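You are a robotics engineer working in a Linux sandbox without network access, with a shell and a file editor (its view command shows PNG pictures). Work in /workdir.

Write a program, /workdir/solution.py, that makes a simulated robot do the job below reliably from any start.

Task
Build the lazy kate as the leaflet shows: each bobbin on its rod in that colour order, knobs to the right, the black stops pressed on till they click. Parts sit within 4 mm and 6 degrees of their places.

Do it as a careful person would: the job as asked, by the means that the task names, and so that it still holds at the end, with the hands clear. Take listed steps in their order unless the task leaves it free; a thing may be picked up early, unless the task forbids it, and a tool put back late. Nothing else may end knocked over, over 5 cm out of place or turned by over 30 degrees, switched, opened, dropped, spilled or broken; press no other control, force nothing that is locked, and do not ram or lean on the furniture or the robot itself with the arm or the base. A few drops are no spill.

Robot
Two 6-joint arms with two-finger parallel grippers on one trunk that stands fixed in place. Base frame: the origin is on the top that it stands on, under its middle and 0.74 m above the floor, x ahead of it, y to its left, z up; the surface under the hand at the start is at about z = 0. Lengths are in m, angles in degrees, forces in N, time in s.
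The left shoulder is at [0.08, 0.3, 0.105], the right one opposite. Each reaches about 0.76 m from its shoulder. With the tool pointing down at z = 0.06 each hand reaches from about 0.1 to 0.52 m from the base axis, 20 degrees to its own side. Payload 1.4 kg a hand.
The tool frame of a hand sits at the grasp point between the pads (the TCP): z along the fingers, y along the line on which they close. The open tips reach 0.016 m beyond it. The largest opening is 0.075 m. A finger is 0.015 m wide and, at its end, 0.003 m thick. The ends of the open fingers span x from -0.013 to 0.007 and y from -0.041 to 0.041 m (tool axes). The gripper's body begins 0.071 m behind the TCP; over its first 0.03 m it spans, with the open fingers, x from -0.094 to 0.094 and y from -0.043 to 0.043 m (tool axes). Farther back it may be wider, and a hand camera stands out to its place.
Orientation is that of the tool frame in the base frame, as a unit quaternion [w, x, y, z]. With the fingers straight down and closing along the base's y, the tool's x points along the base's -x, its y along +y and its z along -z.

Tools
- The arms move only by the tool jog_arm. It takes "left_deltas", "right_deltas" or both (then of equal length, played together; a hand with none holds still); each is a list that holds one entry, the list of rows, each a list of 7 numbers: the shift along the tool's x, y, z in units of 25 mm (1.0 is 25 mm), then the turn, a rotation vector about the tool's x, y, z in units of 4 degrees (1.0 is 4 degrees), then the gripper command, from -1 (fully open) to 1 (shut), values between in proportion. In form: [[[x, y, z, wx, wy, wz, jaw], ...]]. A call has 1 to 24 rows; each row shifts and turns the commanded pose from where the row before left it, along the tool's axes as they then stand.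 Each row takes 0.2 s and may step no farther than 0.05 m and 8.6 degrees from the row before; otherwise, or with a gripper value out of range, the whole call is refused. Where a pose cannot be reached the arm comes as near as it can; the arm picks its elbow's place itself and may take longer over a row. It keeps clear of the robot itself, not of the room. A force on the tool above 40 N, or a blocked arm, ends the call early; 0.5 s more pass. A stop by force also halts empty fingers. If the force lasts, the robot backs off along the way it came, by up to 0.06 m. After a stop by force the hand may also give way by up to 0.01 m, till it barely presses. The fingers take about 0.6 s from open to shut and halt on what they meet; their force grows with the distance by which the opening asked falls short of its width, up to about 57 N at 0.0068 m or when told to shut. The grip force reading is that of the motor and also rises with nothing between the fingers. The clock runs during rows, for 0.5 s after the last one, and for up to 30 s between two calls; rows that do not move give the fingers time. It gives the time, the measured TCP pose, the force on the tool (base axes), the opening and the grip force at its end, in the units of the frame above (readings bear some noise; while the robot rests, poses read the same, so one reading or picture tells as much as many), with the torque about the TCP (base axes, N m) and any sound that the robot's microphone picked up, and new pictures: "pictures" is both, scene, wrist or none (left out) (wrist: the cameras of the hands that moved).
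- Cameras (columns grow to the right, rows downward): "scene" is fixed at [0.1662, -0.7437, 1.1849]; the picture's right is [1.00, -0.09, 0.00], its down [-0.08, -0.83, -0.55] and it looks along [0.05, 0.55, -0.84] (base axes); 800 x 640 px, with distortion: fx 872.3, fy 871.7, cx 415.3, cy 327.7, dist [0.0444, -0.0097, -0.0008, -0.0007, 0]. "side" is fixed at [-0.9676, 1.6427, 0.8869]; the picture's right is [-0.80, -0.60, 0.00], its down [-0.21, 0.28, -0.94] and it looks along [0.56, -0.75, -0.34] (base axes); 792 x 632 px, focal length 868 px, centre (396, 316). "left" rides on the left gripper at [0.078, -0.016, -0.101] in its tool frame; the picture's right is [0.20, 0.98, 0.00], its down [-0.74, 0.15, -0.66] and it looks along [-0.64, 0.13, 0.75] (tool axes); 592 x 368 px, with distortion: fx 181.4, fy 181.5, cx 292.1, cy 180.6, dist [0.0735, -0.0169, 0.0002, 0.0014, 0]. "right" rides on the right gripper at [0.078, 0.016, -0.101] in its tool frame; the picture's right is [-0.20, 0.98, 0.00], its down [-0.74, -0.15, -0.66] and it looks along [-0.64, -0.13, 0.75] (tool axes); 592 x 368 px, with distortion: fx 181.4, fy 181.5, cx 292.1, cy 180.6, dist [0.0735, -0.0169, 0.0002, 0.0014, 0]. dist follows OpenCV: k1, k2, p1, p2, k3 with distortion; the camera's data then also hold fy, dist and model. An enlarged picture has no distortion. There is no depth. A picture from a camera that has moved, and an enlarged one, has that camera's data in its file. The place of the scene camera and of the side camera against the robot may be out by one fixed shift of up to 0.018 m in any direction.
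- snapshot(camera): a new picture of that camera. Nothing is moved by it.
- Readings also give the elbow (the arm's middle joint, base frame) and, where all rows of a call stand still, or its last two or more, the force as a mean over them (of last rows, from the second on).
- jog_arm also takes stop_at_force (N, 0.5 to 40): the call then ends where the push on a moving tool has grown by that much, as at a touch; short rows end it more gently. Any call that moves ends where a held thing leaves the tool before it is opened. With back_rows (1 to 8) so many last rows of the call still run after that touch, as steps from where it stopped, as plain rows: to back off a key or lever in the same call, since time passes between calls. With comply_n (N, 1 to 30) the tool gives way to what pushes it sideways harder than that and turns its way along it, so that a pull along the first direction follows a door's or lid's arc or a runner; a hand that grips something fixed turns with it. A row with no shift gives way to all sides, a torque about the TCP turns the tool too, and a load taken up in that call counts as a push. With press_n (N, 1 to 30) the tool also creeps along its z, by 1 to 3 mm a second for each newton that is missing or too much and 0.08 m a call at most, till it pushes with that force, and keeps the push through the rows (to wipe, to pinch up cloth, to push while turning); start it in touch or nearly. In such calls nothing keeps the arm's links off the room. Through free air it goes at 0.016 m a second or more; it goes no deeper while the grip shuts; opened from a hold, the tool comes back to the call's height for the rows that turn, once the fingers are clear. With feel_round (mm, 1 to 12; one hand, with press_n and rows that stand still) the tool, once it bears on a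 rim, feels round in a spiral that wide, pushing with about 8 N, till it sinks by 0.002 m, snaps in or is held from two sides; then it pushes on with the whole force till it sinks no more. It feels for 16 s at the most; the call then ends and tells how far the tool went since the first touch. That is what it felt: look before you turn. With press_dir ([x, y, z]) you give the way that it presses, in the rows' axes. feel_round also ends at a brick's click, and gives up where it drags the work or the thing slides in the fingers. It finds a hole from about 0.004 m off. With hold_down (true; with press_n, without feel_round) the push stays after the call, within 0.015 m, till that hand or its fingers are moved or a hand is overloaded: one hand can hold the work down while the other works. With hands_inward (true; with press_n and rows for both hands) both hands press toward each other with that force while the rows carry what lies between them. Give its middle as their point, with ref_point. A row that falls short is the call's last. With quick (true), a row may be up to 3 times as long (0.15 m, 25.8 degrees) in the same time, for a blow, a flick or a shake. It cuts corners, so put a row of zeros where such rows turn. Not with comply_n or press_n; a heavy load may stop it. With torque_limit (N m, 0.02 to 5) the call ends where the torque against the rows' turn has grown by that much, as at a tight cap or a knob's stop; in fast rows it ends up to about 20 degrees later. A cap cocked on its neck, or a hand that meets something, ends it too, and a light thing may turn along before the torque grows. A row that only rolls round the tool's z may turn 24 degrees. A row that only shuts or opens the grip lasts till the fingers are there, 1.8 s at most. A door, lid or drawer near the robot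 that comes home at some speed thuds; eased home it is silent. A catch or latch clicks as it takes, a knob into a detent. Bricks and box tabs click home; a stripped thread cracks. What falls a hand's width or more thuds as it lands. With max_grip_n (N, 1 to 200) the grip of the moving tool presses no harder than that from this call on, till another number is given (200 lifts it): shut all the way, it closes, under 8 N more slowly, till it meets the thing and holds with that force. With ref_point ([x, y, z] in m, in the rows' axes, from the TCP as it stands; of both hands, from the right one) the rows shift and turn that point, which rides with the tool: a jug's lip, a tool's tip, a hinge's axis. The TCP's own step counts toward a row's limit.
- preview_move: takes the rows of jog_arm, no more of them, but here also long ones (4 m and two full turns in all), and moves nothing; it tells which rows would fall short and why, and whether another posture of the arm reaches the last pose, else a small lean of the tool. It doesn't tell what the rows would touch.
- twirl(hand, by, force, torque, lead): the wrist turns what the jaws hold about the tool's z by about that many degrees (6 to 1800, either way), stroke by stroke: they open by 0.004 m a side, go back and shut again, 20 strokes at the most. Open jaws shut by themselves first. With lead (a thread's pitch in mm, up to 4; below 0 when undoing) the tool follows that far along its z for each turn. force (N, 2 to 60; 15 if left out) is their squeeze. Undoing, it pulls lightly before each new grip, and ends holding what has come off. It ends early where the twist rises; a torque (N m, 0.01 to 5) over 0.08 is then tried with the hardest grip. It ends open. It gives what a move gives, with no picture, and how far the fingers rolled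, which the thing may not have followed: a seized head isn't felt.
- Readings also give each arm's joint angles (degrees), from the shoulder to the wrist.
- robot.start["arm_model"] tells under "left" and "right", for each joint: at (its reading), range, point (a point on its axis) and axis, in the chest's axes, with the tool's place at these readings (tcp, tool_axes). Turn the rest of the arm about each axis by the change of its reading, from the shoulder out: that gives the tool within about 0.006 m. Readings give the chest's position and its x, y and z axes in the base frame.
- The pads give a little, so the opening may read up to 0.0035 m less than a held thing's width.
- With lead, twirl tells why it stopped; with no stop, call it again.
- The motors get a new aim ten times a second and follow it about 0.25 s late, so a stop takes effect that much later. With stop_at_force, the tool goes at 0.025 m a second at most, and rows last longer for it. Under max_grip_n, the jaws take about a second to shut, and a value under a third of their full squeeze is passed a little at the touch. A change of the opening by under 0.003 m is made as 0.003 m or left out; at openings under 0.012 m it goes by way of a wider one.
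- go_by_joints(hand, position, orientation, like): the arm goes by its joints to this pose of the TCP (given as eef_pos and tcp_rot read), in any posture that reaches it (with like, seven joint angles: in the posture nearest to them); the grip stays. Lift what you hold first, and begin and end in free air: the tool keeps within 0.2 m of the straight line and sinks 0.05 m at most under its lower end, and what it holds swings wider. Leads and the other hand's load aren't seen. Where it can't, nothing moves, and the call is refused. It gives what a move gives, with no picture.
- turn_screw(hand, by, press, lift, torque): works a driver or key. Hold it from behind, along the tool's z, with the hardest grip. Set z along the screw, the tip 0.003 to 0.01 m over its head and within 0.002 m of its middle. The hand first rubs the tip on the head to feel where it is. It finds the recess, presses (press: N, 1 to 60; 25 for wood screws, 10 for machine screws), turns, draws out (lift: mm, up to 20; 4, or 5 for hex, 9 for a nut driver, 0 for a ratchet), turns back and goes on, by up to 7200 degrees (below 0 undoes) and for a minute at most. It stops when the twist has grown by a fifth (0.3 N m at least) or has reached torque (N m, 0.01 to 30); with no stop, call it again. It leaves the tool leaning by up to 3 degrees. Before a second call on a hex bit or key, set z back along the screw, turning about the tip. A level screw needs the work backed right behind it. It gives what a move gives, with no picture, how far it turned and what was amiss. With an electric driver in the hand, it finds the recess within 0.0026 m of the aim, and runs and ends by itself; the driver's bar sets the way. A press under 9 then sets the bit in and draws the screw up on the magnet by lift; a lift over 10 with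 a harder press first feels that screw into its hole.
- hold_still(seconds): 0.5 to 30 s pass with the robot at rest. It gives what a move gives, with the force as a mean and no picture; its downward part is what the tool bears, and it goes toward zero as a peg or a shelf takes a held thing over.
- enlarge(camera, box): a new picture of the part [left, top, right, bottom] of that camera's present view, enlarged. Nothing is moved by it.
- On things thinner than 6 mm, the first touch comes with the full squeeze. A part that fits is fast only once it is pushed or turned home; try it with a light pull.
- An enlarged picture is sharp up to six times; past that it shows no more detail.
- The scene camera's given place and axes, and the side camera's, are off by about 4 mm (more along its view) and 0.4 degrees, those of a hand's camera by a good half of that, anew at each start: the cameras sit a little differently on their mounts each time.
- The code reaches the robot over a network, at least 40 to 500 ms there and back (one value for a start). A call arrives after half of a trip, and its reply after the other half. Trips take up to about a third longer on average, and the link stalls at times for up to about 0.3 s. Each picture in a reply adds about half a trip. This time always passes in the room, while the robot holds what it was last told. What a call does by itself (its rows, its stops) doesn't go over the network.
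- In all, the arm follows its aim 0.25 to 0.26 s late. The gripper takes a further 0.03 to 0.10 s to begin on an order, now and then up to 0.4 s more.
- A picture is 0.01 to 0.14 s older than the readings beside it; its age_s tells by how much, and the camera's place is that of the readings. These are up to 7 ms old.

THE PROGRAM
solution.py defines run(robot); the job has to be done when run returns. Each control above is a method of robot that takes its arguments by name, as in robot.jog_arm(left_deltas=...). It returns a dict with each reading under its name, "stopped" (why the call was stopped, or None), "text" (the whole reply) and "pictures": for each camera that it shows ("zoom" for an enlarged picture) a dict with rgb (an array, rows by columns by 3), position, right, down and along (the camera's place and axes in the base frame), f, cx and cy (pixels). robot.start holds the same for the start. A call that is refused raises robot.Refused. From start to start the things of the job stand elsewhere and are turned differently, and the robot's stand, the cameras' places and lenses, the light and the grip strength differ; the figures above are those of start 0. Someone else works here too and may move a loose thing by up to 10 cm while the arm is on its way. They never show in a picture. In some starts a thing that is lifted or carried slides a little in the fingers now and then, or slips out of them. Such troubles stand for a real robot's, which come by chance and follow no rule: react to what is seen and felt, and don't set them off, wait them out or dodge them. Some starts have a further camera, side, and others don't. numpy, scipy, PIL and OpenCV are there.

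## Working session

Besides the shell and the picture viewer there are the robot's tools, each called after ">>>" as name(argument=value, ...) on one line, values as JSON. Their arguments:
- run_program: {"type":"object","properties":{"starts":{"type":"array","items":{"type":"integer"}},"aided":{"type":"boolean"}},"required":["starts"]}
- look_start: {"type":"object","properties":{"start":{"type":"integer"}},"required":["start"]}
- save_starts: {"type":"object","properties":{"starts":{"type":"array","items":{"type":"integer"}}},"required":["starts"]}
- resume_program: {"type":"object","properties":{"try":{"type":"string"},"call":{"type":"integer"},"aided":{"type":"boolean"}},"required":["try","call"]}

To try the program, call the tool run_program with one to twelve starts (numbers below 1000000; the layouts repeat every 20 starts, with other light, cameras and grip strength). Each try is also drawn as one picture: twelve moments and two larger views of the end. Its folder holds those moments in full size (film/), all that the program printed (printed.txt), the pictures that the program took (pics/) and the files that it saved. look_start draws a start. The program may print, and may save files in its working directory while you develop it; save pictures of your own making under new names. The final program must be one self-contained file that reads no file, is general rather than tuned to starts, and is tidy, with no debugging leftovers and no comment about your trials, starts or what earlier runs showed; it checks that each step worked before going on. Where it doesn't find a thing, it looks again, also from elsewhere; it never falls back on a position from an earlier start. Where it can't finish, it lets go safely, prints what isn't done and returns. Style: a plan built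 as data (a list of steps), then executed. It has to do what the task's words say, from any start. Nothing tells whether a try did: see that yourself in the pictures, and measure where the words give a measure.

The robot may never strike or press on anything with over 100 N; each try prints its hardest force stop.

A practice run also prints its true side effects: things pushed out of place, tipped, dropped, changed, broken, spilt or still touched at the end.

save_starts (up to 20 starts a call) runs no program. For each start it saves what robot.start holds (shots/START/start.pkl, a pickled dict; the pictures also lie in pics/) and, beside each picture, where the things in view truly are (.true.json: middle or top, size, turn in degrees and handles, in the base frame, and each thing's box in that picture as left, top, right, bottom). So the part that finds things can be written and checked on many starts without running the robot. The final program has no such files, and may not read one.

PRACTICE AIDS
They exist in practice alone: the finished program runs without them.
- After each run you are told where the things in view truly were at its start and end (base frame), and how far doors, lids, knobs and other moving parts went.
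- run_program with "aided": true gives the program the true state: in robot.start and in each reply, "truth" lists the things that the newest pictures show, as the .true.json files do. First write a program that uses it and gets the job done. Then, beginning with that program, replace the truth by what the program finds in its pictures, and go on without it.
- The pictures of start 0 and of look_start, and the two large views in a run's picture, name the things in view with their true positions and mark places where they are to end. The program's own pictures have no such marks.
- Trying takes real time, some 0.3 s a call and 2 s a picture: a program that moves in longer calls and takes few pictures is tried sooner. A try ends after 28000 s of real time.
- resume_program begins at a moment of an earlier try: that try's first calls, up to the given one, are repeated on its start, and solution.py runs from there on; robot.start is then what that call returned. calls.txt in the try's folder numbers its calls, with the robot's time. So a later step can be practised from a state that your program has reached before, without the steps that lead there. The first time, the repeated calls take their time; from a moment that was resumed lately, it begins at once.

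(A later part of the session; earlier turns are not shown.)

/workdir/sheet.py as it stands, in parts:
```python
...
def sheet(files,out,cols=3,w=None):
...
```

>>> run_program(starts=[110,111,112,113,114,115,116,117,118,119,120,121])

```text
start 110: the program ran to its end; ended at 610 s after 434 calls; force stops 0; side effects: none; picture: runs/018_start110/film.png
truly, at the start (base frame, m): kate side board middle [0.317, 0.29, 0.039], turned -90.0 degrees; kate side board middle [0.317, 0.35, 0.039], turned -90.0 degrees; red plying bobbin middle [0.411, 0.12, 0.035], turned 0.0 degrees; bobbin rod middle [0.242, -0.358, 0.027], turned -178.0 degrees; yellow plying bobbin middle [0.231, 0.12, 0.035], turned 0.0 degrees; bobbin rod middle [0.317, -0.358, 0.027], turned -178.0 degrees; teal plying bobbin middle [0.321, 0.12, 0.035], turned 0.0 degrees; bobbin rod middle [0.392, -0.358, 0.027], turned -178.0 degrees; yarn guide post middle [0.407, 0.22, 0.054], turned -90.0 degrees; rod stop middle [0.219, 0.22, 0.019], turned 0.0 degrees; rod stop middle [0.274, 0.22, 0.019], turned 0.0 degrees; rod stop middle [0.329, 0.22, 0.019], turned 0.0 degrees; yellow t-shirt middle [0.286, 0.53, 0.032], its own corners (two of the hem, then the upper outer ends) [[0.29, 0.451, 0.001], [0.282, 0.523, 0.001], [0.384, 0.579, 0.001], [0.209, 0.475, 0.001]], the middle of its top edge [0.308, 0.614, 0.005], 20% lying open; lazy kate base middle [0.315, -0.045, 0.018], turned -90.0 degrees; lazy kate leaflet middle [0.585, -0.071, 0.133], turned -91.0 degrees; lazy kate kit board middle [0.317, -0.045, 0.014], turned -90.0 degrees
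truly, at the end (base frame, m): kate side board middle [0.326, -0.095, 0.047], turned -90.0 degrees; kate side board middle [0.326, 0.006, 0.047], turned -90.0 degrees; red plying bobbin middle [0.258, -0.043, 0.057], turned 0.0 degrees; bobbin rod middle [0.394, -0.049, 0.059], turned -180.0 degrees; yellow plying bobbin middle [0.326, -0.043, 0.057], turned 0.0 degrees; bobbin rod middle [0.326, -0.049, 0.059], turned -180.0 degrees; teal plying bobbin middle [0.394, -0.044, 0.057], turned 0.0 degrees; bobbin rod middle [0.258, -0.049, 0.059], turned 180.0 degrees; yarn guide post middle [0.208, -0.044, 0.056], turned -89.0 degrees; rod stop middle [0.258, 0.025, 0.059], turned 0.0 degrees; rod stop middle [0.326, 0.025, 0.059], turned 0.0 degrees; rod stop middle [0.394, 0.025, 0.059], turned 0.0 degrees; lazy kate base middle [0.314, -0.045, 0.018], turned -90.0 degrees; lazy kate kit board middle [0.317, -0.045, 0.014], turned -90.0 degrees; lazy kate leaflet middle [0.585, -0.071, 0.133], turned -91.0 degrees; cream napkin middle [0.327, -0.592, 0.022], its own corners [[0.408, -0.522, 0.001], [0.369, -0.643, 0.001], [0.342, -0.707, 0.001], [0.297, -0.537, 0.045]], 24% lying open
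The lazy kate is built.

start 111: the program ran to its end; ended at 586 s after 426 calls; force stops 0; side effects: none; picture: runs/018_start111/film.png
truly, at the start (base frame, m): kate side board middle [0.317, 0.34, 0.039], turned -90.0 degrees; kate side board middle [0.317, 0.4, 0.039], turned -90.0 degrees; red plying bobbin middle [0.411, 0.17, 0.035], turned 0.0 degrees; bobbin rod middle [0.242, -0.308, 0.027], turned -178.0 degrees; yellow plying bobbin middle [0.231, 0.17, 0.035], turned 0.0 degrees; bobbin rod middle [0.317, -0.308, 0.027], turned -178.0 degrees; teal plying bobbin middle [0.321, 0.17, 0.035], turned 0.0 degrees; bobbin rod middle [0.392, -0.308, 0.027], turned -178.0 degrees; yarn guide post middle [0.407, 0.27, 0.054], turned -90.0 degrees; rod stop middle [0.219, 0.27, 0.019], turned 0.0 degrees; rod stop middle [0.274, 0.27, 0.019], turned 0.0 degrees; rod stop middle [0.329, 0.27, 0.019], turned 0.0 degrees; cream napkin middle [0.327, -0.542, 0.022], its own corners [[0.408, -0.472, 0.001], [0.369, -0.593, 0.001], [0.342, -0.657, 0.001], [0.297, -0.487, 0.045]], 24% lying open; yellow t-shirt middle [0.286, 0.58, 0.032], its own corners (two of the hem, then the upper outer ends) [[0.29, 0.501, 0.001], [0.282, 0.573, 0.001], [0.384, 0.629, 0.001], [0.209, 0.525, 0.001]], the middle of its top edge [0.308, 0.664, 0.005], 20% lying open; lazy kate base middle [0.315, 0.005, 0.018], turned -90.0 degrees; lazy kate kit board middle [0.317, 0.005, 0.014], turned -90.0 degrees
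truly, at the end (base frame, m): kate side board middle [0.326, -0.045, 0.047], turned -90.0 degrees; kate side board middle [0.326, 0.056, 0.047], turned -90.0 degrees; red plying bobbin middle [0.258, 0.006, 0.057], turned -1.0 degrees; bobbin rod middle [0.394, 0.001, 0.059], turned 180.0 degrees; yellow plying bobbin middle [0.326, 0.007, 0.057], turned -1.0 degrees; bobbin rod middle [0.326, 0.001, 0.059], turned 179.0 degrees; teal plying bobbin middle [0.393, 0.007, 0.057], turned 0.0 degrees; bobbin rod middle [0.258, 0.0, 0.059], turned 179.0 degrees; yarn guide post middle [0.208, 0.006, 0.056], turned -87.0 degrees; rod stop middle [0.259, 0.074, 0.059], turned -1.0 degrees; rod stop middle [0.327, 0.075, 0.059], turned -1.0 degrees; rod stop middle [0.394, 0.075, 0.059], turned 0.0 degrees; lazy kate base middle [0.314, 0.005, 0.018], turned -90.0 degrees; lazy kate kit board middle [0.317, 0.005, 0.014], turned -90.0 degrees; cream napkin middle [0.327, -0.542, 0.022], its own corners [[0.408, -0.472, 0.001], [0.369, -0.593, 0.001], [0.342, -0.657, 0.001], [0.297, -0.487, 0.045]], 24% lying open; lazy kate leaflet middle [0.618, -0.048, 0.133], turned -96.0 degrees
The lazy kate is built.

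start 112: the program ran to its end; ended at 819 s after 428 calls; force stops 0; side effects: none; picture: runs/018_start112/film.png
truly, at the start (base frame, m): kate side board middle [0.317, 0.34, 0.039], turned -90.0 degrees; kate side board middle [0.317, 0.4, 0.039], turned -90.0 degrees; red plying bobbin middle [0.411, 0.17, 0.035], turned 0.0 degrees; bobbin rod middle [0.242, -0.308, 0.027], turned -178.0 degrees; yellow plying bobbin middle [0.231, 0.17, 0.035], turned 0.0 degrees; bobbin rod middle [0.317, -0.308, 0.027], turned -178.0 degrees; teal plying bobbin middle [0.321, 0.17, 0.035], turned 0.0 degrees; bobbin rod middle [0.392, -0.308, 0.027], turned -178.0 degrees; yarn guide post middle [0.407, 0.27, 0.054], turned -90.0 degrees; rod stop middle [0.219, 0.27, 0.019], turned 0.0 degrees; rod stop middle [0.274, 0.27, 0.019], turned 0.0 degrees; rod stop middle [0.329, 0.27, 0.019], turned 0.0 degrees; cream napkin middle [0.327, -0.542, 0.022], its own corners [[0.408, -0.472, 0.001], [0.369, -0.593, 0.001], [0.342, -0.657, 0.001], [0.297, -0.487, 0.045]], 24% lying open; lazy kate leaflet middle [0.582, -0.036, 0.133], turned -88.0 degrees; yellow t-shirt middle [0.286, 0.58, 0.032], its own corners (two of the hem, then the upper outer ends) [[0.29, 0.501, 0.001], [0.282, 0.573, 0.001], [0.384, 0.629, 0.001], [0.209, 0.525, 0.001]], the middle of its top edge [0.308, 0.664, 0.005], 20% lying open; lazy kate base middle [0.315, 0.005, 0.018], turned -90.0 degrees
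truly, at the end (base frame, m): kate side board middle [0.326, -0.046, 0.047], turned -90.0 degrees; kate side board middle [0.326, 0.056, 0.047], turned -90.0 degrees; red plying bobbin middle [0.258, 0.006, 0.057], turned 0.0 degrees; bobbin rod middle [0.394, 0.0, 0.059], turned 180.0 degrees; yellow plying bobbin middle [0.325, 0.006, 0.057], turned 0.0 degrees; bobbin rod middle [0.325, 0.0, 0.059], turned -180.0 degrees; teal plying bobbin middle [0.394, 0.006, 0.057], turned 0.0 degrees; bobbin rod middle [0.257, 0.0, 0.059], turned 180.0 degrees; yarn guide post middle [0.207, 0.006, 0.056], turned -89.0 degrees; rod stop middle [0.257, 0.074, 0.059], turned 0.0 degrees; rod stop middle [0.325, 0.074, 0.059], turned 0.0 degrees; rod stop middle [0.394, 0.074, 0.059], turned 0.0 degrees; lazy kate base middle [0.314, 0.005, 0.018], turned -90.0 degrees; lazy kate kit board middle [0.317, 0.005, 0.014], turned -90.0 degrees; lazy kate leaflet middle [0.582, -0.036, 0.133], turned -88.0 degrees; cream napkin middle [0.327, -0.542, 0.022], its own corners [[0.408, -0.472, 0.001], [0.369, -0.593, 0.001], [0.342, -0.657, 0.001], [0.297, -0.487, 0.045]], 24% lying open
The lazy kate is built.

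start 113: the program ran to its end; ended at 686 s after 421 calls; force stops 0; side effects: none; picture: runs/018_start113/film.png
truly, at the start (base frame, m): kate side board middle [0.317, 0.39, 0.039], turned -90.0 degrees; kate side board middle [0.317, 0.45, 0.039], turned -90.0 degrees; red plying bobbin middle [0.411, 0.22, 0.035], turned 0.0 degrees; bobbin rod middle [0.242, -0.258, 0.027], turned -178.0 degrees; yellow plying bobbin middle [0.231, 0.22, 0.035], turned 0.0 degrees; bobbin rod middle [0.317, -0.258, 0.027], turned -178.0 degrees; teal plying bobbin middle [0.321, 0.22, 0.035], turned 0.0 degrees; bobbin rod middle [0.392, -0.258, 0.027], turned -178.0 degrees; yarn guide post middle [0.407, 0.32, 0.054], turned -90.0 degrees; rod stop middle [0.219, 0.32, 0.019], turned 0.0 degrees; rod stop middle [0.274, 0.32, 0.019], turned 0.0 degrees; rod stop middle [0.329, 0.32, 0.019], turned 0.0 degrees; cream napkin middle [0.327, -0.492, 0.022], its own corners [[0.408, -0.422, 0.001], [0.369, -0.543, 0.001], [0.342, -0.607, 0.001], [0.297, -0.437, 0.045]], 24% lying open; lazy kate base middle [0.315, 0.055, 0.018], turned -90.0 degrees; lazy kate kit board middle [0.317, 0.055, 0.014], turned -90.0 degrees; lazy kate leaflet middle [0.587, 0.052, 0.133], turned -93.0 degrees
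truly, at the end (base frame, m): kate side board middle [0.327, 0.004, 0.047], turned -90.0 degrees; kate side board middle [0.327, 0.106, 0.047], turned -90.0 degrees; red plying bobbin middle [0.258, 0.057, 0.057], turned 0.0 degrees; bobbin rod middle [0.395, 0.049, 0.059], turned -180.0 degrees; yellow plying bobbin middle [0.327, 0.056, 0.057], turned 0.0 degrees; bobbin rod middle [0.327, 0.049, 0.059], turned -180.0 degrees; teal plying bobbin middle [0.394, 0.056, 0.057], turned 1.0 degrees; bobbin rod middle [0.258, 0.05, 0.059], turned -180.0 degrees; yarn guide post middle [0.208, 0.055, 0.056], turned -88.0 degrees; rod stop middle [0.258, 0.124, 0.059], turned 0.0 degrees; rod stop middle [0.326, 0.123, 0.059], turned 0.0 degrees; rod stop middle [0.394, 0.123, 0.059], turned 0.0 degrees; lazy kate base middle [0.315, 0.055, 0.018], turned -90.0 degrees; lazy kate kit board middle [0.317, 0.055, 0.014], turned -90.0 degrees; lazy kate leaflet middle [0.587, 0.052, 0.133], turned -93.0 degrees; cream napkin middle [0.327, -0.492, 0.022], its own corners [[0.408, -0.422, 0.001], [0.369, -0.543, 0.001], [0.342, -0.607, 0.001], [0.297, -0.437, 0.045]], 24% lying open
stand the left board in its slot: stopped in row 5 (left hand): the held thing left the tool; the commanded pose is now the measured one
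The lazy kate is built.

start 114: the program ran to its end; ended at 618 s after 430 calls; force stops 0; side effects: none; picture: runs/018_start114/film.png
truly, at the start (base frame, m): kate side board middle [0.317, 0.24, 0.039], turned -90.0 degrees; kate side board middle [0.317, 0.3, 0.039], turned -90.0 degrees; red plying bobbin middle [0.411, 0.07, 0.035], turned 0.0 degrees; bobbin rod middle [0.242, -0.408, 0.027], turned -178.0 degrees; yellow plying bobbin middle [0.231, 0.07, 0.035], turned 0.0 degrees; bobbin rod middle [0.317, -0.408, 0.027], turned -178.0 degrees; teal plying bobbin middle [0.321, 0.07, 0.035], turned 0.0 degrees; bobbin rod middle [0.392, -0.408, 0.027], turned -178.0 degrees; yarn guide post middle [0.407, 0.17, 0.054], turned -90.0 degrees; rod stop middle [0.219, 0.17, 0.019], turned 0.0 degrees; rod stop middle [0.274, 0.17, 0.019], turned 0.0 degrees; rod stop middle [0.329, 0.17, 0.019], turned 0.0 degrees; yellow t-shirt middle [0.286, 0.48, 0.032], its own corners (two of the hem, then the upper outer ends) [[0.29, 0.401, 0.001], [0.282, 0.473, 0.001], [0.384, 0.529, 0.001], [0.209, 0.425, 0.001]], the middle of its top edge [0.308, 0.564, 0.005], 20% lying open; lazy kate leaflet middle [0.581, -0.136, 0.133], turned -89.0 degrees; lazy kate base middle [0.315, -0.095, 0.018], turned -90.0 degrees; lazy kate kit board middle [0.317, -0.095, 0.014], turned -90.0 degrees
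truly, at the end (base frame, m): kate side board middle [0.324, -0.146, 0.047], turned -90.0 degrees; kate side board middle [0.325, -0.044, 0.047], turned -90.0 degrees; red plying bobbin middle [0.256, -0.094, 0.057], turned -1.0 degrees; bobbin rod middle [0.392, -0.101, 0.059], turned 179.0 degrees; yellow plying bobbin middle [0.325, -0.094, 0.057], turned 0.0 degrees; bobbin rod middle [0.325, -0.1, 0.059], turned 180.0 degrees; teal plying bobbin middle [0.392, -0.095, 0.057], turned -1.0 degrees; bobbin rod middle [0.256, -0.1, 0.059], turned 179.0 degrees; yarn guide post middle [0.206, -0.094, 0.056], turned -91.0 degrees; rod stop middle [0.257, -0.026, 0.059], turned -1.0 degrees; rod stop middle [0.325, -0.026, 0.059], turned 0.0 degrees; rod stop middle [0.393, -0.027, 0.059], turned -1.0 degrees; lazy kate base middle [0.313, -0.095, 0.018], turned -90.0 degrees; lazy kate kit board middle [0.317, -0.095, 0.014], turned -90.0 degrees; lazy kate leaflet middle [0.581, -0.136, 0.133], turned -89.0 degrees; cream napkin middle [0.327, -0.642, 0.022], its own corners [[0.408, -0.572, 0.001], [0.369, -0.693, 0.001], [0.342, -0.757, 0.001], [0.297, -0.587, 0.045]], 24% lying open
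The lazy kate is built.

start 115: the program ran to its end; ended at 1000 s after 663 calls; force stops 0; side effects: none; picture: runs/018_start115/film.png
truly, at the start (base frame, m): kate side board middle [0.317, 0.39, 0.039], turned -90.0 degrees; kate side board middle [0.317, 0.45, 0.039], turned -90.0 degrees; red plying bobbin middle [0.411, 0.22, 0.035], turned 0.0 degrees; bobbin rod middle [0.242, -0.258, 0.027], turned -178.0 degrees; yellow plying bobbin middle [0.231, 0.22, 0.035], turned 0.0 degrees; bobbin rod middle [0.317, -0.258, 0.027], turned -178.0 degrees; teal plying bobbin middle [0.321, 0.22, 0.035], turned 0.0 degrees; bobbin rod middle [0.392, -0.258, 0.027], turned -178.0 degrees; yarn guide post middle [0.407, 0.32, 0.054], turned -90.0 degrees; rod stop middle [0.219, 0.32, 0.019], turned 0.0 degrees; rod stop middle [0.274, 0.32, 0.019], turned 0.0 degrees; rod stop middle [0.329, 0.32, 0.019], turned 0.0 degrees; cream napkin middle [0.327, -0.492, 0.022], its own corners [[0.408, -0.422, 0.001], [0.369, -0.543, 0.001], [0.342, -0.607, 0.001], [0.297, -0.437, 0.045]], 24% lying open; lazy kate base middle [0.315, 0.055, 0.018], turned -90.0 degrees; lazy kate kit board middle [0.317, 0.055, 0.014], turned -90.0 degrees; lazy kate leaflet middle [0.615, 0.062, 0.133], turned -85.0 degrees
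truly, at the end (base frame, m): kate side board middle [0.325, 0.005, 0.047], turned -90.0 degrees; kate side board middle [0.327, 0.107, 0.047], turned -90.0 degrees; red plying bobbin middle [0.258, 0.057, 0.057], turned -1.0 degrees; bobbin rod middle [0.394, 0.048, 0.059], turned -1.0 degrees; yellow plying bobbin middle [0.326, 0.056, 0.057], turned -1.0 degrees; bobbin rod middle [0.325, 0.049, 0.059], turned -1.0 degrees; teal plying bobbin middle [0.394, 0.054, 0.057], turned -1.0 degrees; bobbin rod middle [0.258, 0.049, 0.059], turned -1.0 degrees; yarn guide post middle [0.207, 0.057, 0.056], turned -92.0 degrees; rod stop middle [0.259, 0.123, 0.059], turned -1.0 degrees; rod stop middle [0.327, 0.123, 0.059], turned -1.0 degrees; rod stop middle [0.395, 0.122, 0.059], turned -1.0 degrees; lazy kate base middle [0.314, 0.056, 0.018], turned -90.0 degrees; lazy kate kit board middle [0.317, 0.055, 0.014], turned -90.0 degrees; cream napkin middle [0.327, -0.492, 0.022], its own corners [[0.408, -0.422, 0.001], [0.369, -0.543, 0.001], [0.342, -0.607, 0.001], [0.297, -0.437, 0.045]], 24% lying open; yellow t-shirt middle [0.286, 0.63, 0.032], its own corners (two of the hem, then the upper outer ends) [[0.29, 0.551, 0.001], [0.282, 0.623, 0.001], [0.384, 0.679, 0.001], [0.209, 0.575, 0.001]], the middle of its top edge [0.308, 0.714, 0.005], 20% lying open
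start the far rod: the far rod isn't seen where the fingers should have it
thread the teal bobbin: the far rod didn't enter the teal bobbin
start the middle rod: the middle rod isn't seen where the fingers should have it
start the middle rod: the middle rod isn't seen where the fingers should have it
start the middle rod: the middle rod isn't seen where the fingers should have it
thread the red bobbin: the near rod didn't enter the red bobbin
plant the guide post: the post didn't find its hole
The lazy kate is built.

start 116: the program ran to its end; ended at 754 s after 436 calls; force stops 0; side effects: none; picture: runs/018_start116/film.png
truly, at the start (base frame, m): kate side board middle [0.317, 0.34, 0.039], turned -90.0 degrees; kate side board middle [0.317, 0.4, 0.039], turned -90.0 degrees; red plying bobbin middle [0.411, 0.17, 0.035], turned 0.0 degrees; bobbin rod middle [0.242, -0.308, 0.027], turned -178.0 degrees; yellow plying bobbin middle [0.231, 0.17, 0.035], turned 0.0 degrees; bobbin rod middle [0.317, -0.308, 0.027], turned -178.0 degrees; teal plying bobbin middle [0.321, 0.17, 0.035], turned 0.0 degrees; bobbin rod middle [0.392, -0.308, 0.027], turned -178.0 degrees; yarn guide post middle [0.407, 0.27, 0.054], turned -90.0 degrees; rod stop middle [0.219, 0.27, 0.019], turned 0.0 degrees; rod stop middle [0.274, 0.27, 0.019], turned 0.0 degrees; rod stop middle [0.329, 0.27, 0.019], turned 0.0 degrees; cream napkin middle [0.327, -0.542, 0.022], its own corners [[0.408, -0.472, 0.001], [0.369, -0.593, 0.001], [0.342, -0.657, 0.001], [0.297, -0.487, 0.045]], 24% lying open; lazy kate leaflet middle [0.594, -0.061, 0.133], turned -86.0 degrees; yellow t-shirt middle [0.286, 0.58, 0.032], its own corners (two of the hem, then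 the upper outer ends) [[0.29, 0.501, 0.001], [0.282, 0.573, 0.001], [0.384, 0.629, 0.001], [0.209, 0.525, 0.001]], the middle of its top edge [0.308, 0.664, 0.005], 20% lying open; lazy kate base middle [0.315, 0.005, 0.018], turned -90.0 degrees
truly, at the end (base frame, m): kate side board middle [0.326, -0.045, 0.047], turned -90.0 degrees; kate side board middle [0.327, 0.057, 0.047], turned -90.0 degrees; red plying bobbin middle [0.259, 0.007, 0.057], turned 0.0 degrees; bobbin rod middle [0.395, 0.001, 0.059], turned -180.0 degrees; yellow plying bobbin middle [0.327, 0.006, 0.057], turned 0.0 degrees; bobbin rod middle [0.327, 0.001, 0.059], turned -180.0 degrees; teal plying bobbin middle [0.395, 0.006, 0.057], turned 0.0 degrees; bobbin rod middle [0.258, 0.001, 0.059], turned 180.0 degrees; yarn guide post middle [0.208, 0.006, 0.056], turned -88.0 degrees; rod stop middle [0.259, 0.075, 0.059], turned 0.0 degrees; rod stop middle [0.327, 0.075, 0.059], turned 0.0 degrees; rod stop middle [0.395, 0.075, 0.059], turned 0.0 degrees; lazy kate base middle [0.315, 0.006, 0.018], turned -90.0 degrees; lazy kate kit board middle [0.317, 0.005, 0.014], turned -90.0 degrees; lazy kate leaflet middle [0.594, -0.061, 0.133], turned -86.0 degrees; cream napkin middle [0.327, -0.542, 0.022], its own corners [[0.408, -0.472, 0.001], [0.369, -0.593, 0.001], [0.342, -0.657, 0.001], [0.297, -0.487, 0.045]], 24% lying open
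The lazy kate is built.

start 117: the program ran to its end; ended at 632 s after 425 calls; force stops 0; side effects: none; picture: runs/018_start117/film.png
truly, at the start (base frame, m): kate side board middle [0.317, 0.34, 0.039], turned -90.0 degrees; kate side board middle [0.317, 0.4, 0.039], turned -90.0 degrees; red plying bobbin middle [0.411, 0.17, 0.035], turned 0.0 degrees; bobbin rod middle [0.242, -0.308, 0.027], turned -178.0 degrees; yellow plying bobbin middle [0.231, 0.17, 0.035], turned 0.0 degrees; bobbin rod middle [0.317, -0.308, 0.027], turned -178.0 degrees; teal plying bobbin middle [0.321, 0.17, 0.035], turned 0.0 degrees; bobbin rod middle [0.392, -0.308, 0.027], turned -178.0 degrees; yarn guide post middle [0.407, 0.27, 0.054], turned -90.0 degrees; rod stop middle [0.219, 0.27, 0.019], turned 0.0 degrees; rod stop middle [0.274, 0.27, 0.019], turned 0.0 degrees; rod stop middle [0.329, 0.27, 0.019], turned 0.0 degrees; cream napkin middle [0.327, -0.542, 0.022], its own corners [[0.408, -0.472, 0.001], [0.369, -0.593, 0.001], [0.342, -0.657, 0.001], [0.297, -0.487, 0.045]], 24% lying open; lazy kate leaflet middle [0.601, -0.078, 0.133], turned -84.0 degrees; yellow t-shirt middle [0.286, 0.58, 0.032], its own corners (two of the hem, then the upper outer ends) [[0.29, 0.501, 0.001], [0.282, 0.573, 0.001], [0.384, 0.629, 0.001], [0.209, 0.525, 0.001]], the middle of its top edge [0.308, 0.664, 0.005], 20% lying open; lazy kate base middle [0.315, 0.005, 0.018], turned -90.0 degrees
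truly, at the end (base frame, m): kate side board middle [0.327, -0.045, 0.047], turned -90.0 degrees; kate side board middle [0.327, 0.057, 0.047], turned -90.0 degrees; red plying bobbin middle [0.26, 0.007, 0.057], turned 0.0 degrees; bobbin rod middle [0.396, 0.0, 0.059], turned -180.0 degrees; yellow plying bobbin middle [0.328, 0.007, 0.057], turned 0.0 degrees; bobbin rod middle [0.328, 0.001, 0.059], turned 180.0 degrees; teal plying bobbin middle [0.396, 0.007, 0.057], turned 0.0 degrees; bobbin rod middle [0.26, 0.001, 0.059], turned 180.0 degrees; yarn guide post middle [0.208, 0.006, 0.056], turned -89.0 degrees; rod stop middle [0.26, 0.075, 0.059], turned 0.0 degrees; rod stop middle [0.328, 0.075, 0.059], turned 0.0 degrees; rod stop middle [0.395, 0.074, 0.059], turned 0.0 degrees; lazy kate base middle [0.315, 0.005, 0.018], turned -90.0 degrees; lazy kate kit board middle [0.317, 0.005, 0.014], turned -90.0 degrees; lazy kate leaflet middle [0.601, -0.078, 0.133], turned -84.0 degrees; cream napkin middle [0.327, -0.542, 0.022], its own corners [[0.408, -0.472, 0.001], [0.369, -0.593, 0.001], [0.342, -0.657, 0.001], [0.297, -0.487, 0.045]], 24% lying open
The lazy kate is built.

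start 118: the program ran to its end; ended at 661 s after 420 calls; force stops 0; side effects: none; picture: runs/018_start118/film.png
truly, at the start (base frame, m): kate side board middle [0.267, 0.29, 0.039], turned -90.0 degrees; kate side board middle [0.267, 0.35, 0.039], turned -90.0 degrees; red plying bobbin middle [0.361, 0.12, 0.035], turned 0.0 degrees; bobbin rod middle [0.192, -0.358, 0.027], turned -178.0 degrees; yellow plying bobbin middle [0.181, 0.12, 0.035], turned 0.0 degrees; bobbin rod middle [0.267, -0.358, 0.027], turned -178.0 degrees; teal plying bobbin middle [0.271, 0.12, 0.035], turned 0.0 degrees; bobbin rod middle [0.342, -0.358, 0.027], turned -178.0 degrees; yarn guide post middle [0.357, 0.22, 0.054], turned -90.0 degrees; rod stop middle [0.169, 0.22, 0.019], turned 0.0 degrees; rod stop middle [0.224, 0.22, 0.019], turned 0.0 degrees; rod stop middle [0.279, 0.22, 0.019], turned 0.0 degrees; lazy kate leaflet middle [0.544, -0.056, 0.133], turned -86.0 degrees; yellow t-shirt middle [0.236, 0.53, 0.032], its own corners (two of the hem, then the upper outer ends) [[0.24, 0.451, 0.001], [0.232, 0.523, 0.001], [0.334, 0.579, 0.001], [0.159, 0.475, 0.001]], the middle of its top edge [0.258, 0.614, 0.005], 20% lying open; lazy kate base middle [0.265, -0.045, 0.018], turned -90.0 degrees; lazy kate kit board middle [0.267, -0.045, 0.014], turned -90.0 degrees
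truly, at the end (base frame, m): kate side board middle [0.278, -0.092, 0.047], turned -89.0 degrees; kate side board middle [0.276, 0.01, 0.047], turned -89.0 degrees; red plying bobbin middle [0.209, -0.041, 0.057], turned 1.0 degrees; bobbin rod middle [0.346, -0.046, 0.059], turned -178.0 degrees; yellow plying bobbin middle [0.277, -0.04, 0.057], turned 1.0 degrees; bobbin rod middle [0.277, -0.047, 0.059], turned -179.0 degrees; teal plying bobbin middle [0.345, -0.04, 0.057], turned 2.0 degrees; bobbin rod middle [0.209, -0.047, 0.059], turned -179.0 degrees; yarn guide post middle [0.158, -0.044, 0.056], turned -88.0 degrees; rod stop middle [0.208, 0.027, 0.059], turned 1.0 degrees; rod stop middle [0.276, 0.027, 0.059], turned 1.0 degrees; rod stop middle [0.344, 0.028, 0.059], turned 2.0 degrees; lazy kate base middle [0.265, -0.042, 0.018], turned -89.0 degrees; lazy kate kit board middle [0.267, -0.045, 0.014], turned -90.0 degrees; lazy kate leaflet middle [0.544, -0.056, 0.133], turned -86.0 degrees; cream napkin middle [0.277, -0.592, 0.022], its own corners [[0.358, -0.522, 0.001], [0.319, -0.643, 0.001], [0.292, -0.707, 0.001], [0.247, -0.537, 0.045]], 24% lying open
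The lazy kate is built.

start 119: the program ran to its end; ended at 779 s after 462 calls; force stops 1, the hardest at 42 N; side effects: none; picture: runs/018_start119/film.png
truly, at the start (base frame, m): kate side board middle [0.317, 0.39, 0.039], turned -90.0 degrees; kate side board middle [0.317, 0.45, 0.039], turned -90.0 degrees; red plying bobbin middle [0.411, 0.22, 0.035], turned 0.0 degrees; bobbin rod middle [0.242, -0.258, 0.027], turned -178.0 degrees; yellow plying bobbin middle [0.231, 0.22, 0.035], turned 0.0 degrees; bobbin rod middle [0.317, -0.258, 0.027], turned -178.0 degrees; teal plying bobbin middle [0.321, 0.22, 0.035], turned 0.0 degrees; bobbin rod middle [0.392, -0.258, 0.027], turned -178.0 degrees; yarn guide post middle [0.407, 0.32, 0.054], turned -90.0 degrees; rod stop middle [0.219, 0.32, 0.019], turned 0.0 degrees; rod stop middle [0.274, 0.32, 0.019], turned 0.0 degrees; rod stop middle [0.329, 0.32, 0.019], turned 0.0 degrees; cream napkin middle [0.327, -0.492, 0.022], its own corners [[0.408, -0.422, 0.001], [0.369, -0.543, 0.001], [0.342, -0.607, 0.001], [0.297, -0.437, 0.045]], 24% lying open; lazy kate base middle [0.315, 0.055, 0.018], turned -90.0 degrees; lazy kate kit board middle [0.317, 0.055, 0.014], turned -90.0 degrees; lazy kate leaflet middle [0.596, -0.031, 0.133], turned -96.0 degrees
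truly, at the end (base frame, m): kate side board middle [0.328, 0.005, 0.047], turned -90.0 degrees; kate side board middle [0.328, 0.107, 0.047], turned -90.0 degrees; red plying bobbin middle [0.261, 0.056, 0.057], turned 0.0 degrees; bobbin rod middle [0.397, 0.05, 0.059], turned -180.0 degrees; yellow plying bobbin middle [0.329, 0.056, 0.057], turned 0.0 degrees; bobbin rod middle [0.329, 0.049, 0.059], turned -180.0 degrees; teal plying bobbin middle [0.397, 0.056, 0.057], turned 0.0 degrees; bobbin rod middle [0.261, 0.049, 0.059], turned -180.0 degrees; yarn guide post middle [0.209, 0.055, 0.056], turned -88.0 degrees; rod stop middle [0.26, 0.123, 0.059], turned 0.0 degrees; rod stop middle [0.328, 0.123, 0.059], turned 0.0 degrees; rod stop middle [0.396, 0.124, 0.059], turned 0.0 degrees; lazy kate base middle [0.316, 0.055, 0.018], turned -90.0 degrees; lazy kate kit board middle [0.317, 0.055, 0.014], turned -90.0 degrees; lazy kate leaflet middle [0.596, -0.031, 0.133], turned -96.0 degrees; cream napkin middle [0.327, -0.492, 0.022], its own corners [[0.408, -0.422, 0.001], [0.369, -0.543, 0.001], [0.342, -0.607, 0.001], [0.297, -0.437, 0.045]], 24% lying open
stand the right board in its slot: stopped in row 1 (left hand): the force on the tool passed its limit at 42 N (the readings are from after the stop); the commanded pose is now the measured one
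The lazy kate is built.

start 120: the program ran to its end; ended at 724 s after 450 calls; force stops 0; side effects: none; picture: runs/018_start120/film.png
truly, at the start (base frame, m): kate side board middle [0.317, 0.34, 0.039], turned -90.0 degrees; kate side board middle [0.317, 0.4, 0.039], turned -90.0 degrees; red plying bobbin middle [0.411, 0.17, 0.035], turned 0.0 degrees; bobbin rod middle [0.242, -0.308, 0.027], turned -178.0 degrees; yellow plying bobbin middle [0.231, 0.17, 0.035], turned 0.0 degrees; bobbin rod middle [0.317, -0.308, 0.027], turned -178.0 degrees; teal plying bobbin middle [0.321, 0.17, 0.035], turned 0.0 degrees; bobbin rod middle [0.392, -0.308, 0.027], turned -178.0 degrees; yarn guide post middle [0.407, 0.27, 0.054], turned -90.0 degrees; rod stop middle [0.219, 0.27, 0.019], turned 0.0 degrees; rod stop middle [0.274, 0.27, 0.019], turned 0.0 degrees; rod stop middle [0.329, 0.27, 0.019], turned 0.0 degrees; cream napkin middle [0.327, -0.542, 0.022], its own corners [[0.408, -0.472, 0.001], [0.369, -0.593, 0.001], [0.342, -0.657, 0.001], [0.297, -0.487, 0.045]], 24% lying open; lazy kate leaflet middle [0.605, -0.069, 0.133], turned -84.0 degrees; yellow t-shirt middle [0.286, 0.58, 0.032], its own corners (two of the hem, then the upper outer ends) [[0.29, 0.501, 0.001], [0.282, 0.573, 0.001], [0.384, 0.629, 0.001], [0.209, 0.525, 0.001]], the middle of its top edge [0.308, 0.664, 0.005], 20% lying open; lazy kate base middle [0.315, 0.005, 0.018], turned -90.0 degrees
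truly, at the end (base frame, m): kate side board middle [0.326, -0.042, 0.047], turned -89.0 degrees; kate side board middle [0.325, 0.062, 0.047], turned 91.0 degrees; red plying bobbin middle [0.411, 0.171, 0.035], turned 0.0 degrees; bobbin rod middle [0.394, -0.019, 0.058], turned 173.0 degrees; yellow plying bobbin middle [0.231, 0.171, 0.035], turned 0.0 degrees; bobbin rod middle [0.315, -0.307, 0.027], turned 179.0 degrees; teal plying bobbin middle [0.395, 0.013, 0.056], turned 7.0 degrees; bobbin rod middle [0.39, -0.307, 0.027], turned 179.0 degrees; yarn guide post middle [0.411, 0.275, 0.054], turned -90.0 degrees; rod stop middle [0.218, 0.271, 0.019], turned 2.0 degrees; rod stop middle [0.273, 0.271, 0.019], turned 2.0 degrees; rod stop middle [0.328, 0.271, 0.019], turned 2.0 degrees; lazy kate base middle [0.314, 0.009, 0.018], turned -89.0 degrees; lazy kate kit board middle [0.317, 0.006, 0.014], turned -90.0 degrees; lazy kate leaflet middle [0.605, -0.069, 0.133], turned -84.0 degrees; cream napkin middle [0.327, -0.542, 0.022], its own corners [[0.408, -0.472, 0.001], [0.369, -0.593, 0.001], [0.342, -0.657, 0.001], [0.297, -0.487, 0.045]], 24% lying open
stand the left board in its slot: stopped in row 16 (left hand): the held thing left the tool; the commanded pose is now the measured one
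push the far rod home: the far rod didn't enter the left board
push the far rod home: the far rod didn't enter the left board
push the far rod home: the far rod didn't enter the left board
push the far rod home: the far rod didn't enter the left board
push the far rod home: the far rod didn't enter the left board
Not done: push the far rod home; start the middle rod; thread the yellow bobbin; push the middle rod home; start the near rod; thread the red bobbin; push the near rod home; press the far stop on; press the middle stop on; press the near stop on; plant the guide post; look the kate over.

start 121: the program ran to its end; ended at 195 s after 98 calls; force stops 4, the hardest at 44 N; side effects: none; picture: runs/018_start121/film.png
truly, at the start (base frame, m): kate side board middle [0.267, 0.29, 0.039], turned -90.0 degrees; kate side board middle [0.267, 0.35, 0.039], turned -90.0 degrees; red plying bobbin middle [0.361, 0.12, 0.035], turned 0.0 degrees; bobbin rod middle [0.192, -0.358, 0.027], turned -178.0 degrees; yellow plying bobbin middle [0.181, 0.12, 0.035], turned 0.0 degrees; bobbin rod middle [0.267, -0.358, 0.027], turned -178.0 degrees; teal plying bobbin middle [0.271, 0.12, 0.035], turned 0.0 degrees; bobbin rod middle [0.342, -0.358, 0.027], turned -178.0 degrees; yarn guide post middle [0.357, 0.22, 0.054], turned -90.0 degrees; rod stop middle [0.169, 0.22, 0.019], turned 0.0 degrees; rod stop middle [0.224, 0.22, 0.019], turned 0.0 degrees; rod stop middle [0.279, 0.22, 0.019], turned 0.0 degrees; lazy kate leaflet middle [0.561, -0.104, 0.133], turned -84.0 degrees; yellow t-shirt middle [0.236, 0.53, 0.032], its own corners (two of the hem, then the upper outer ends) [[0.24, 0.451, 0.001], [0.232, 0.523, 0.001], [0.334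, 0.579, 0.001], [0.159, 0.475, 0.001]], the middle of its top edge [0.258, 0.614, 0.005], 20% lying open; lazy kate base middle [0.265, -0.045, 0.018], turned -90.0 degrees; lazy kate kit board middle [0.267, -0.045, 0.014], turned -90.0 degrees
truly, at the end (base frame, m): kate side board middle [0.277, -0.096, 0.047], turned -90.0 degrees; kate side board middle [0.271, 0.379, 0.019], turned 90.0 degrees; red plying bobbin middle [0.362, 0.12, 0.035], turned 0.0 degrees; bobbin rod middle [0.191, -0.358, 0.027], turned 179.0 degrees; yellow plying bobbin middle [0.182, 0.12, 0.035], turned 0.0 degrees; bobbin rod middle [0.266, -0.358, 0.027], turned 179.0 degrees; teal plying bobbin middle [0.272, 0.12, 0.035], turned 0.0 degrees; bobbin rod middle [0.341, -0.358, 0.027], turned 179.0 degrees; yarn guide post middle [0.357, 0.22, 0.054], turned -90.0 degrees; rod stop middle [0.169, 0.22, 0.019], turned 0.0 degrees; rod stop middle [0.224, 0.22, 0.019], turned 0.0 degrees; rod stop middle [0.279, 0.22, 0.019], turned 0.0 degrees; lazy kate base middle [0.265, -0.045, 0.018], turned -90.0 degrees; lazy kate kit board middle [0.267, -0.045, 0.014], turned -90.0 degrees; lazy kate leaflet middle [0.561, -0.104, 0.133], turned -84.0 degrees; cream napkin middle [0.277, -0.592, 0.022], its own corners [[0.358, -0.522, 0.001], [0.319, -0.643, 0.001], [0.292, -0.707, 0.001], [0.247, -0.537, 0.045]], 24% lying open
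stand the left board in its slot: stopped in row 6 (left hand): the held thing left the tool; the commanded pose is now the measured one
stand the left board in its slot: stopped in row 1 (left hand): the force on the tool passed its limit at 44 N (the readings are from after the stop); the commanded pose is now the measured one
stand the left board in its slot: the left board isn't seen where the fingers should have it
stand the left board in its slot: stopped in row 2 (left hand): the force on the tool passed its limit at 43 N (the readings are from after the stop); the commanded pose is now the measured one
stand the left board in its slot: stopped in row 2 (left hand): the force on the tool passed its limit at 44 N (the readings are from after the stop); the commanded pose is now the measured one
Not done: stand the left board in its slot; start the far rod; thread the teal bobbin; push the far rod home; start the middle rod; thread the yellow bobbin; push the middle rod home; start the near rod; thread the red bobbin; push the near rod home; press the far stop on; press the middle stop on; press the near stop on; plant the guide post; look the kate over.
```

View /workdir/runs/018_start121/film.png

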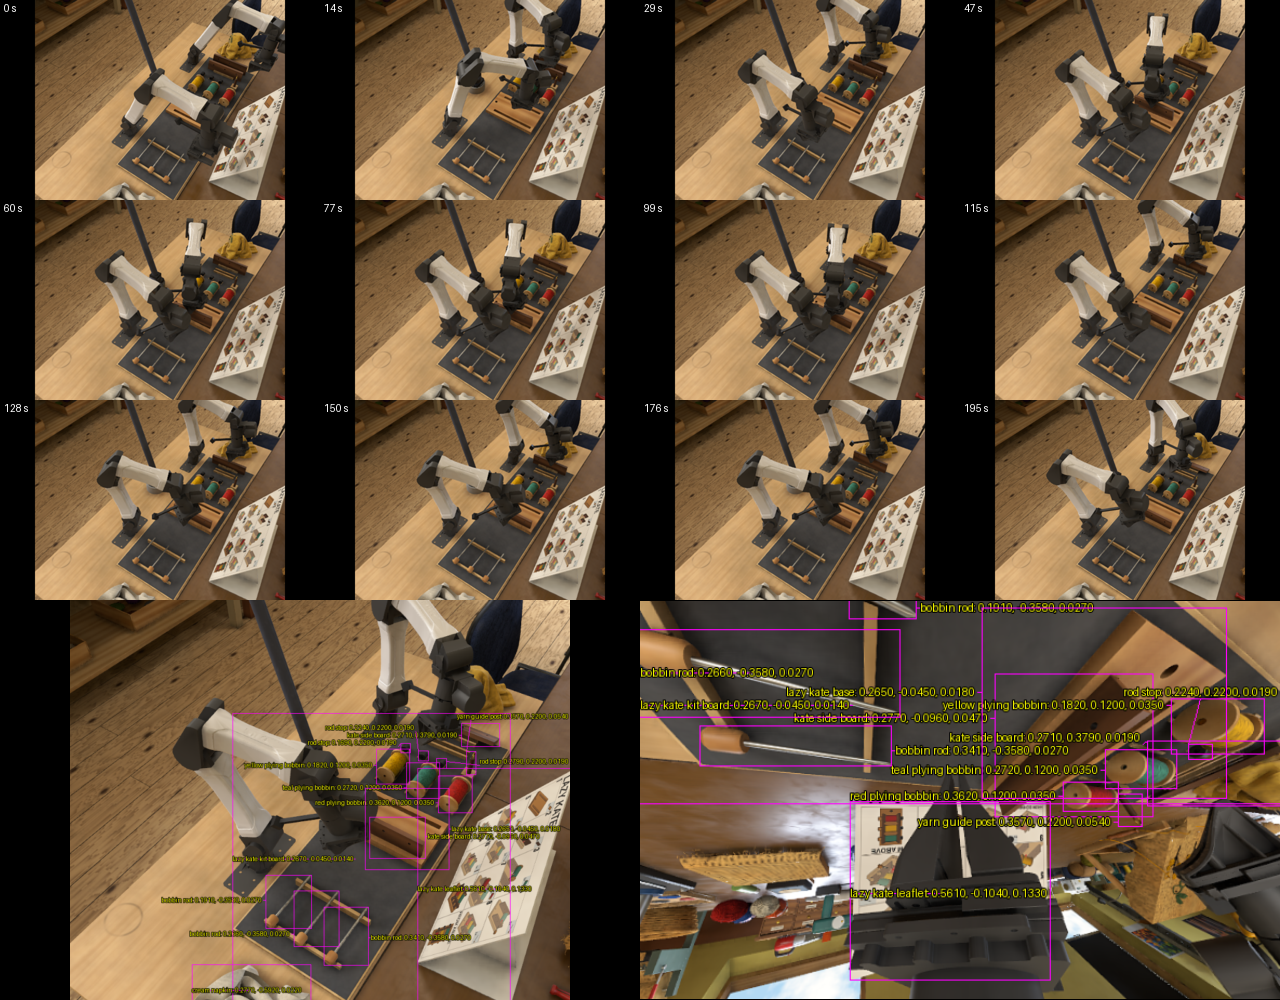

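```bash
cd /workdir; ls runs/018_start121 runs/018_start121/pics | head -80 | tr '\n' ' '; echo; cat runs/018_start121/calls.txt | cut -c1-170 | sed -n 40,100p
```

```text
runs/018_start121: calls.txt film film.png pics printed.txt solution.py  runs/018_start121/pics: 000_left.json 000_left.png 000_right.json 000_right.png 000_scene.json 000_scene.png 000_side.json 000_side.png 001_left.json 001_left.png 002_right.json 002_right.png 006_right.json 006_right.png 007_left.json 007_left.png 008_zoom.json 008_zoom.png 013_left.json 013_left.png 014_right.json 014_right.png 015_zoom.json 015_zoom.png 018_left.json 018_left.png 019_zoom.json 019_zoom.png 024_zoom.json 024_zoom.png 030_left.json 030_left.png 031_right.json 031_right.png 033_zoom.json 033_zoom.png 034_zoom.json 034_zoom.png 041_zoom.json 041_zoom.png 042_zoom.json 042_zoom.png 045_zoom.json 045_zoom.png 046_zoom.json 046_zoom.png 049_zoom.json 049_zoom.png 050_zoom.json 050_zoom.png 053_zoom.json 053_zoom.png 054_zoom.json 054_zoom.png 060_zoom.json 060_zoom.png 061_zoom.json 061_zoom.png 065_zoom.json 065_zoom.png 066_zoom.json 066_zoom.png 070_left.json 070_left.png 071_zoom.json 071_zoom.png 077_zoom.json 077_zoom.png 084_left.json 084_left.png 085_zoom.json 
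40 70.9 s enlarge
41 77.0 s jog_arm
42 77.2 s enlarge
43 77.5 s enlarge
44 88.2 s jog_arm
45 89.5 s jog_arm
46 91.3 s jog_arm
47 92.4 s jog_arm
48 92.6 s enlarge
49 92.9 s enlarge
50 98.9 s jog_arm
51 100.6 s jog_arm
52 100.8 s enlarge
53 101.2 s enlarge
54 108.7 s jog_arm
55 110.2 s jog_arm
56 110.5 s snapshot
57 110.8 s enlarge
58 114.0 s jog_arm
59 114.9 s jog_arm
60 116.3 s jog_arm
61 117.8 s jog_arm
62 118.0 s enlarge
63 121.1 s jog_arm
64 124.3 s jog_arm
65 125.7 s jog_arm
66 127.5 s jog_arm
67 127.8 s snapshot
68 128.1 s enlarge
69 134.3 s jog_arm
70 134.5 s snapshot
71 134.8 s enlarge
72 140.9 s jog_arm
73 142.3 s jog_arm
74 143.8 s jog_arm
75 144.1 s enlarge
76 147.7 s jog_arm
77 149.8 s jog_arm
78 150.9 s jog_arm
79 152.1 s jog_arm
80 158.6 s jog_arm
81 160.1 s jog_arm
82 160.3 s snapshot
83 160.6 s snapshot
84 164.8 s jog_arm
85 165.0 s enlarge
86 165.4 s enlarge
87 176.2 s jog_arm
88 178.4 s jog_arm
89 179.5 s jog_arm
90 180.8 s jog_arm
91 182.2 s jog_arm
92 183.2 s jog_arm
93 184.6 s jog_arm
94 185.7 s jog_arm
95 187.7 s jog_arm
96 189.4 s jog_arm
97 192.7 s jog_arm
98 194.9 s jog_arm
```

```bash
cd /workdir && ls runs/018_start121/pics/*.png | sed 's/.*\///' | tail -14 | tr '\n' ' '; cat sheet.py; python3 - <<'E'
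from sheet import sheet
import glob
f=sorted(glob.glob('runs/018_start121/pics/*.png'))
f=[x for x in f if int(x.split('/')[-1][:3])>=70]
sheet(f,'view/s.png',3)
E
```

```text
065_zoom.png 066_zoom.png 070_left.png 071_zoom.png 077_zoom.png 084_left.png 085_zoom.png 087_left.png 089_zoom.png 094_zoom.png 103_left.png 104_right.png 106_zoom.png 107_zoom.png import sys,cv2,numpy as np,glob
def sheet(files,out,cols=3,w=None):
    ims=[]
    for f in files:
        a=cv2.imread(f)
        if w: a=cv2.resize(a,(w,int(a.shape[0]*w/a.shape[1])),interpolation=cv2.INTER_AREA)
        cv2.putText(a,f.split('/')[-1][:-4],(3,14),0,0.5,(0,255,0),1); ims.append(a)
    H=max(a.shape[0] for a in ims);W=max(a.shape[1] for a in ims)
    S=np.zeros((H*((len(ims)+cols-1)//cols),W*cols,3),np.uint8)
    for i,a in enumerate(ims): S[i//cols*H:i//cols*H+a.shape[0],i%cols*W:i%cols*W+a.shape[1]]=a
    cv2.imwrite(out,S)
if __name__=='__main__':
    d=sys.argv[1]; cols=int(sys.argv[2])
    sheet([sorted(glob.glob(f'{d}/{n}*.png'))[0] for n in sys.argv[3:]],'/workdir/view/s.png',cols)
```

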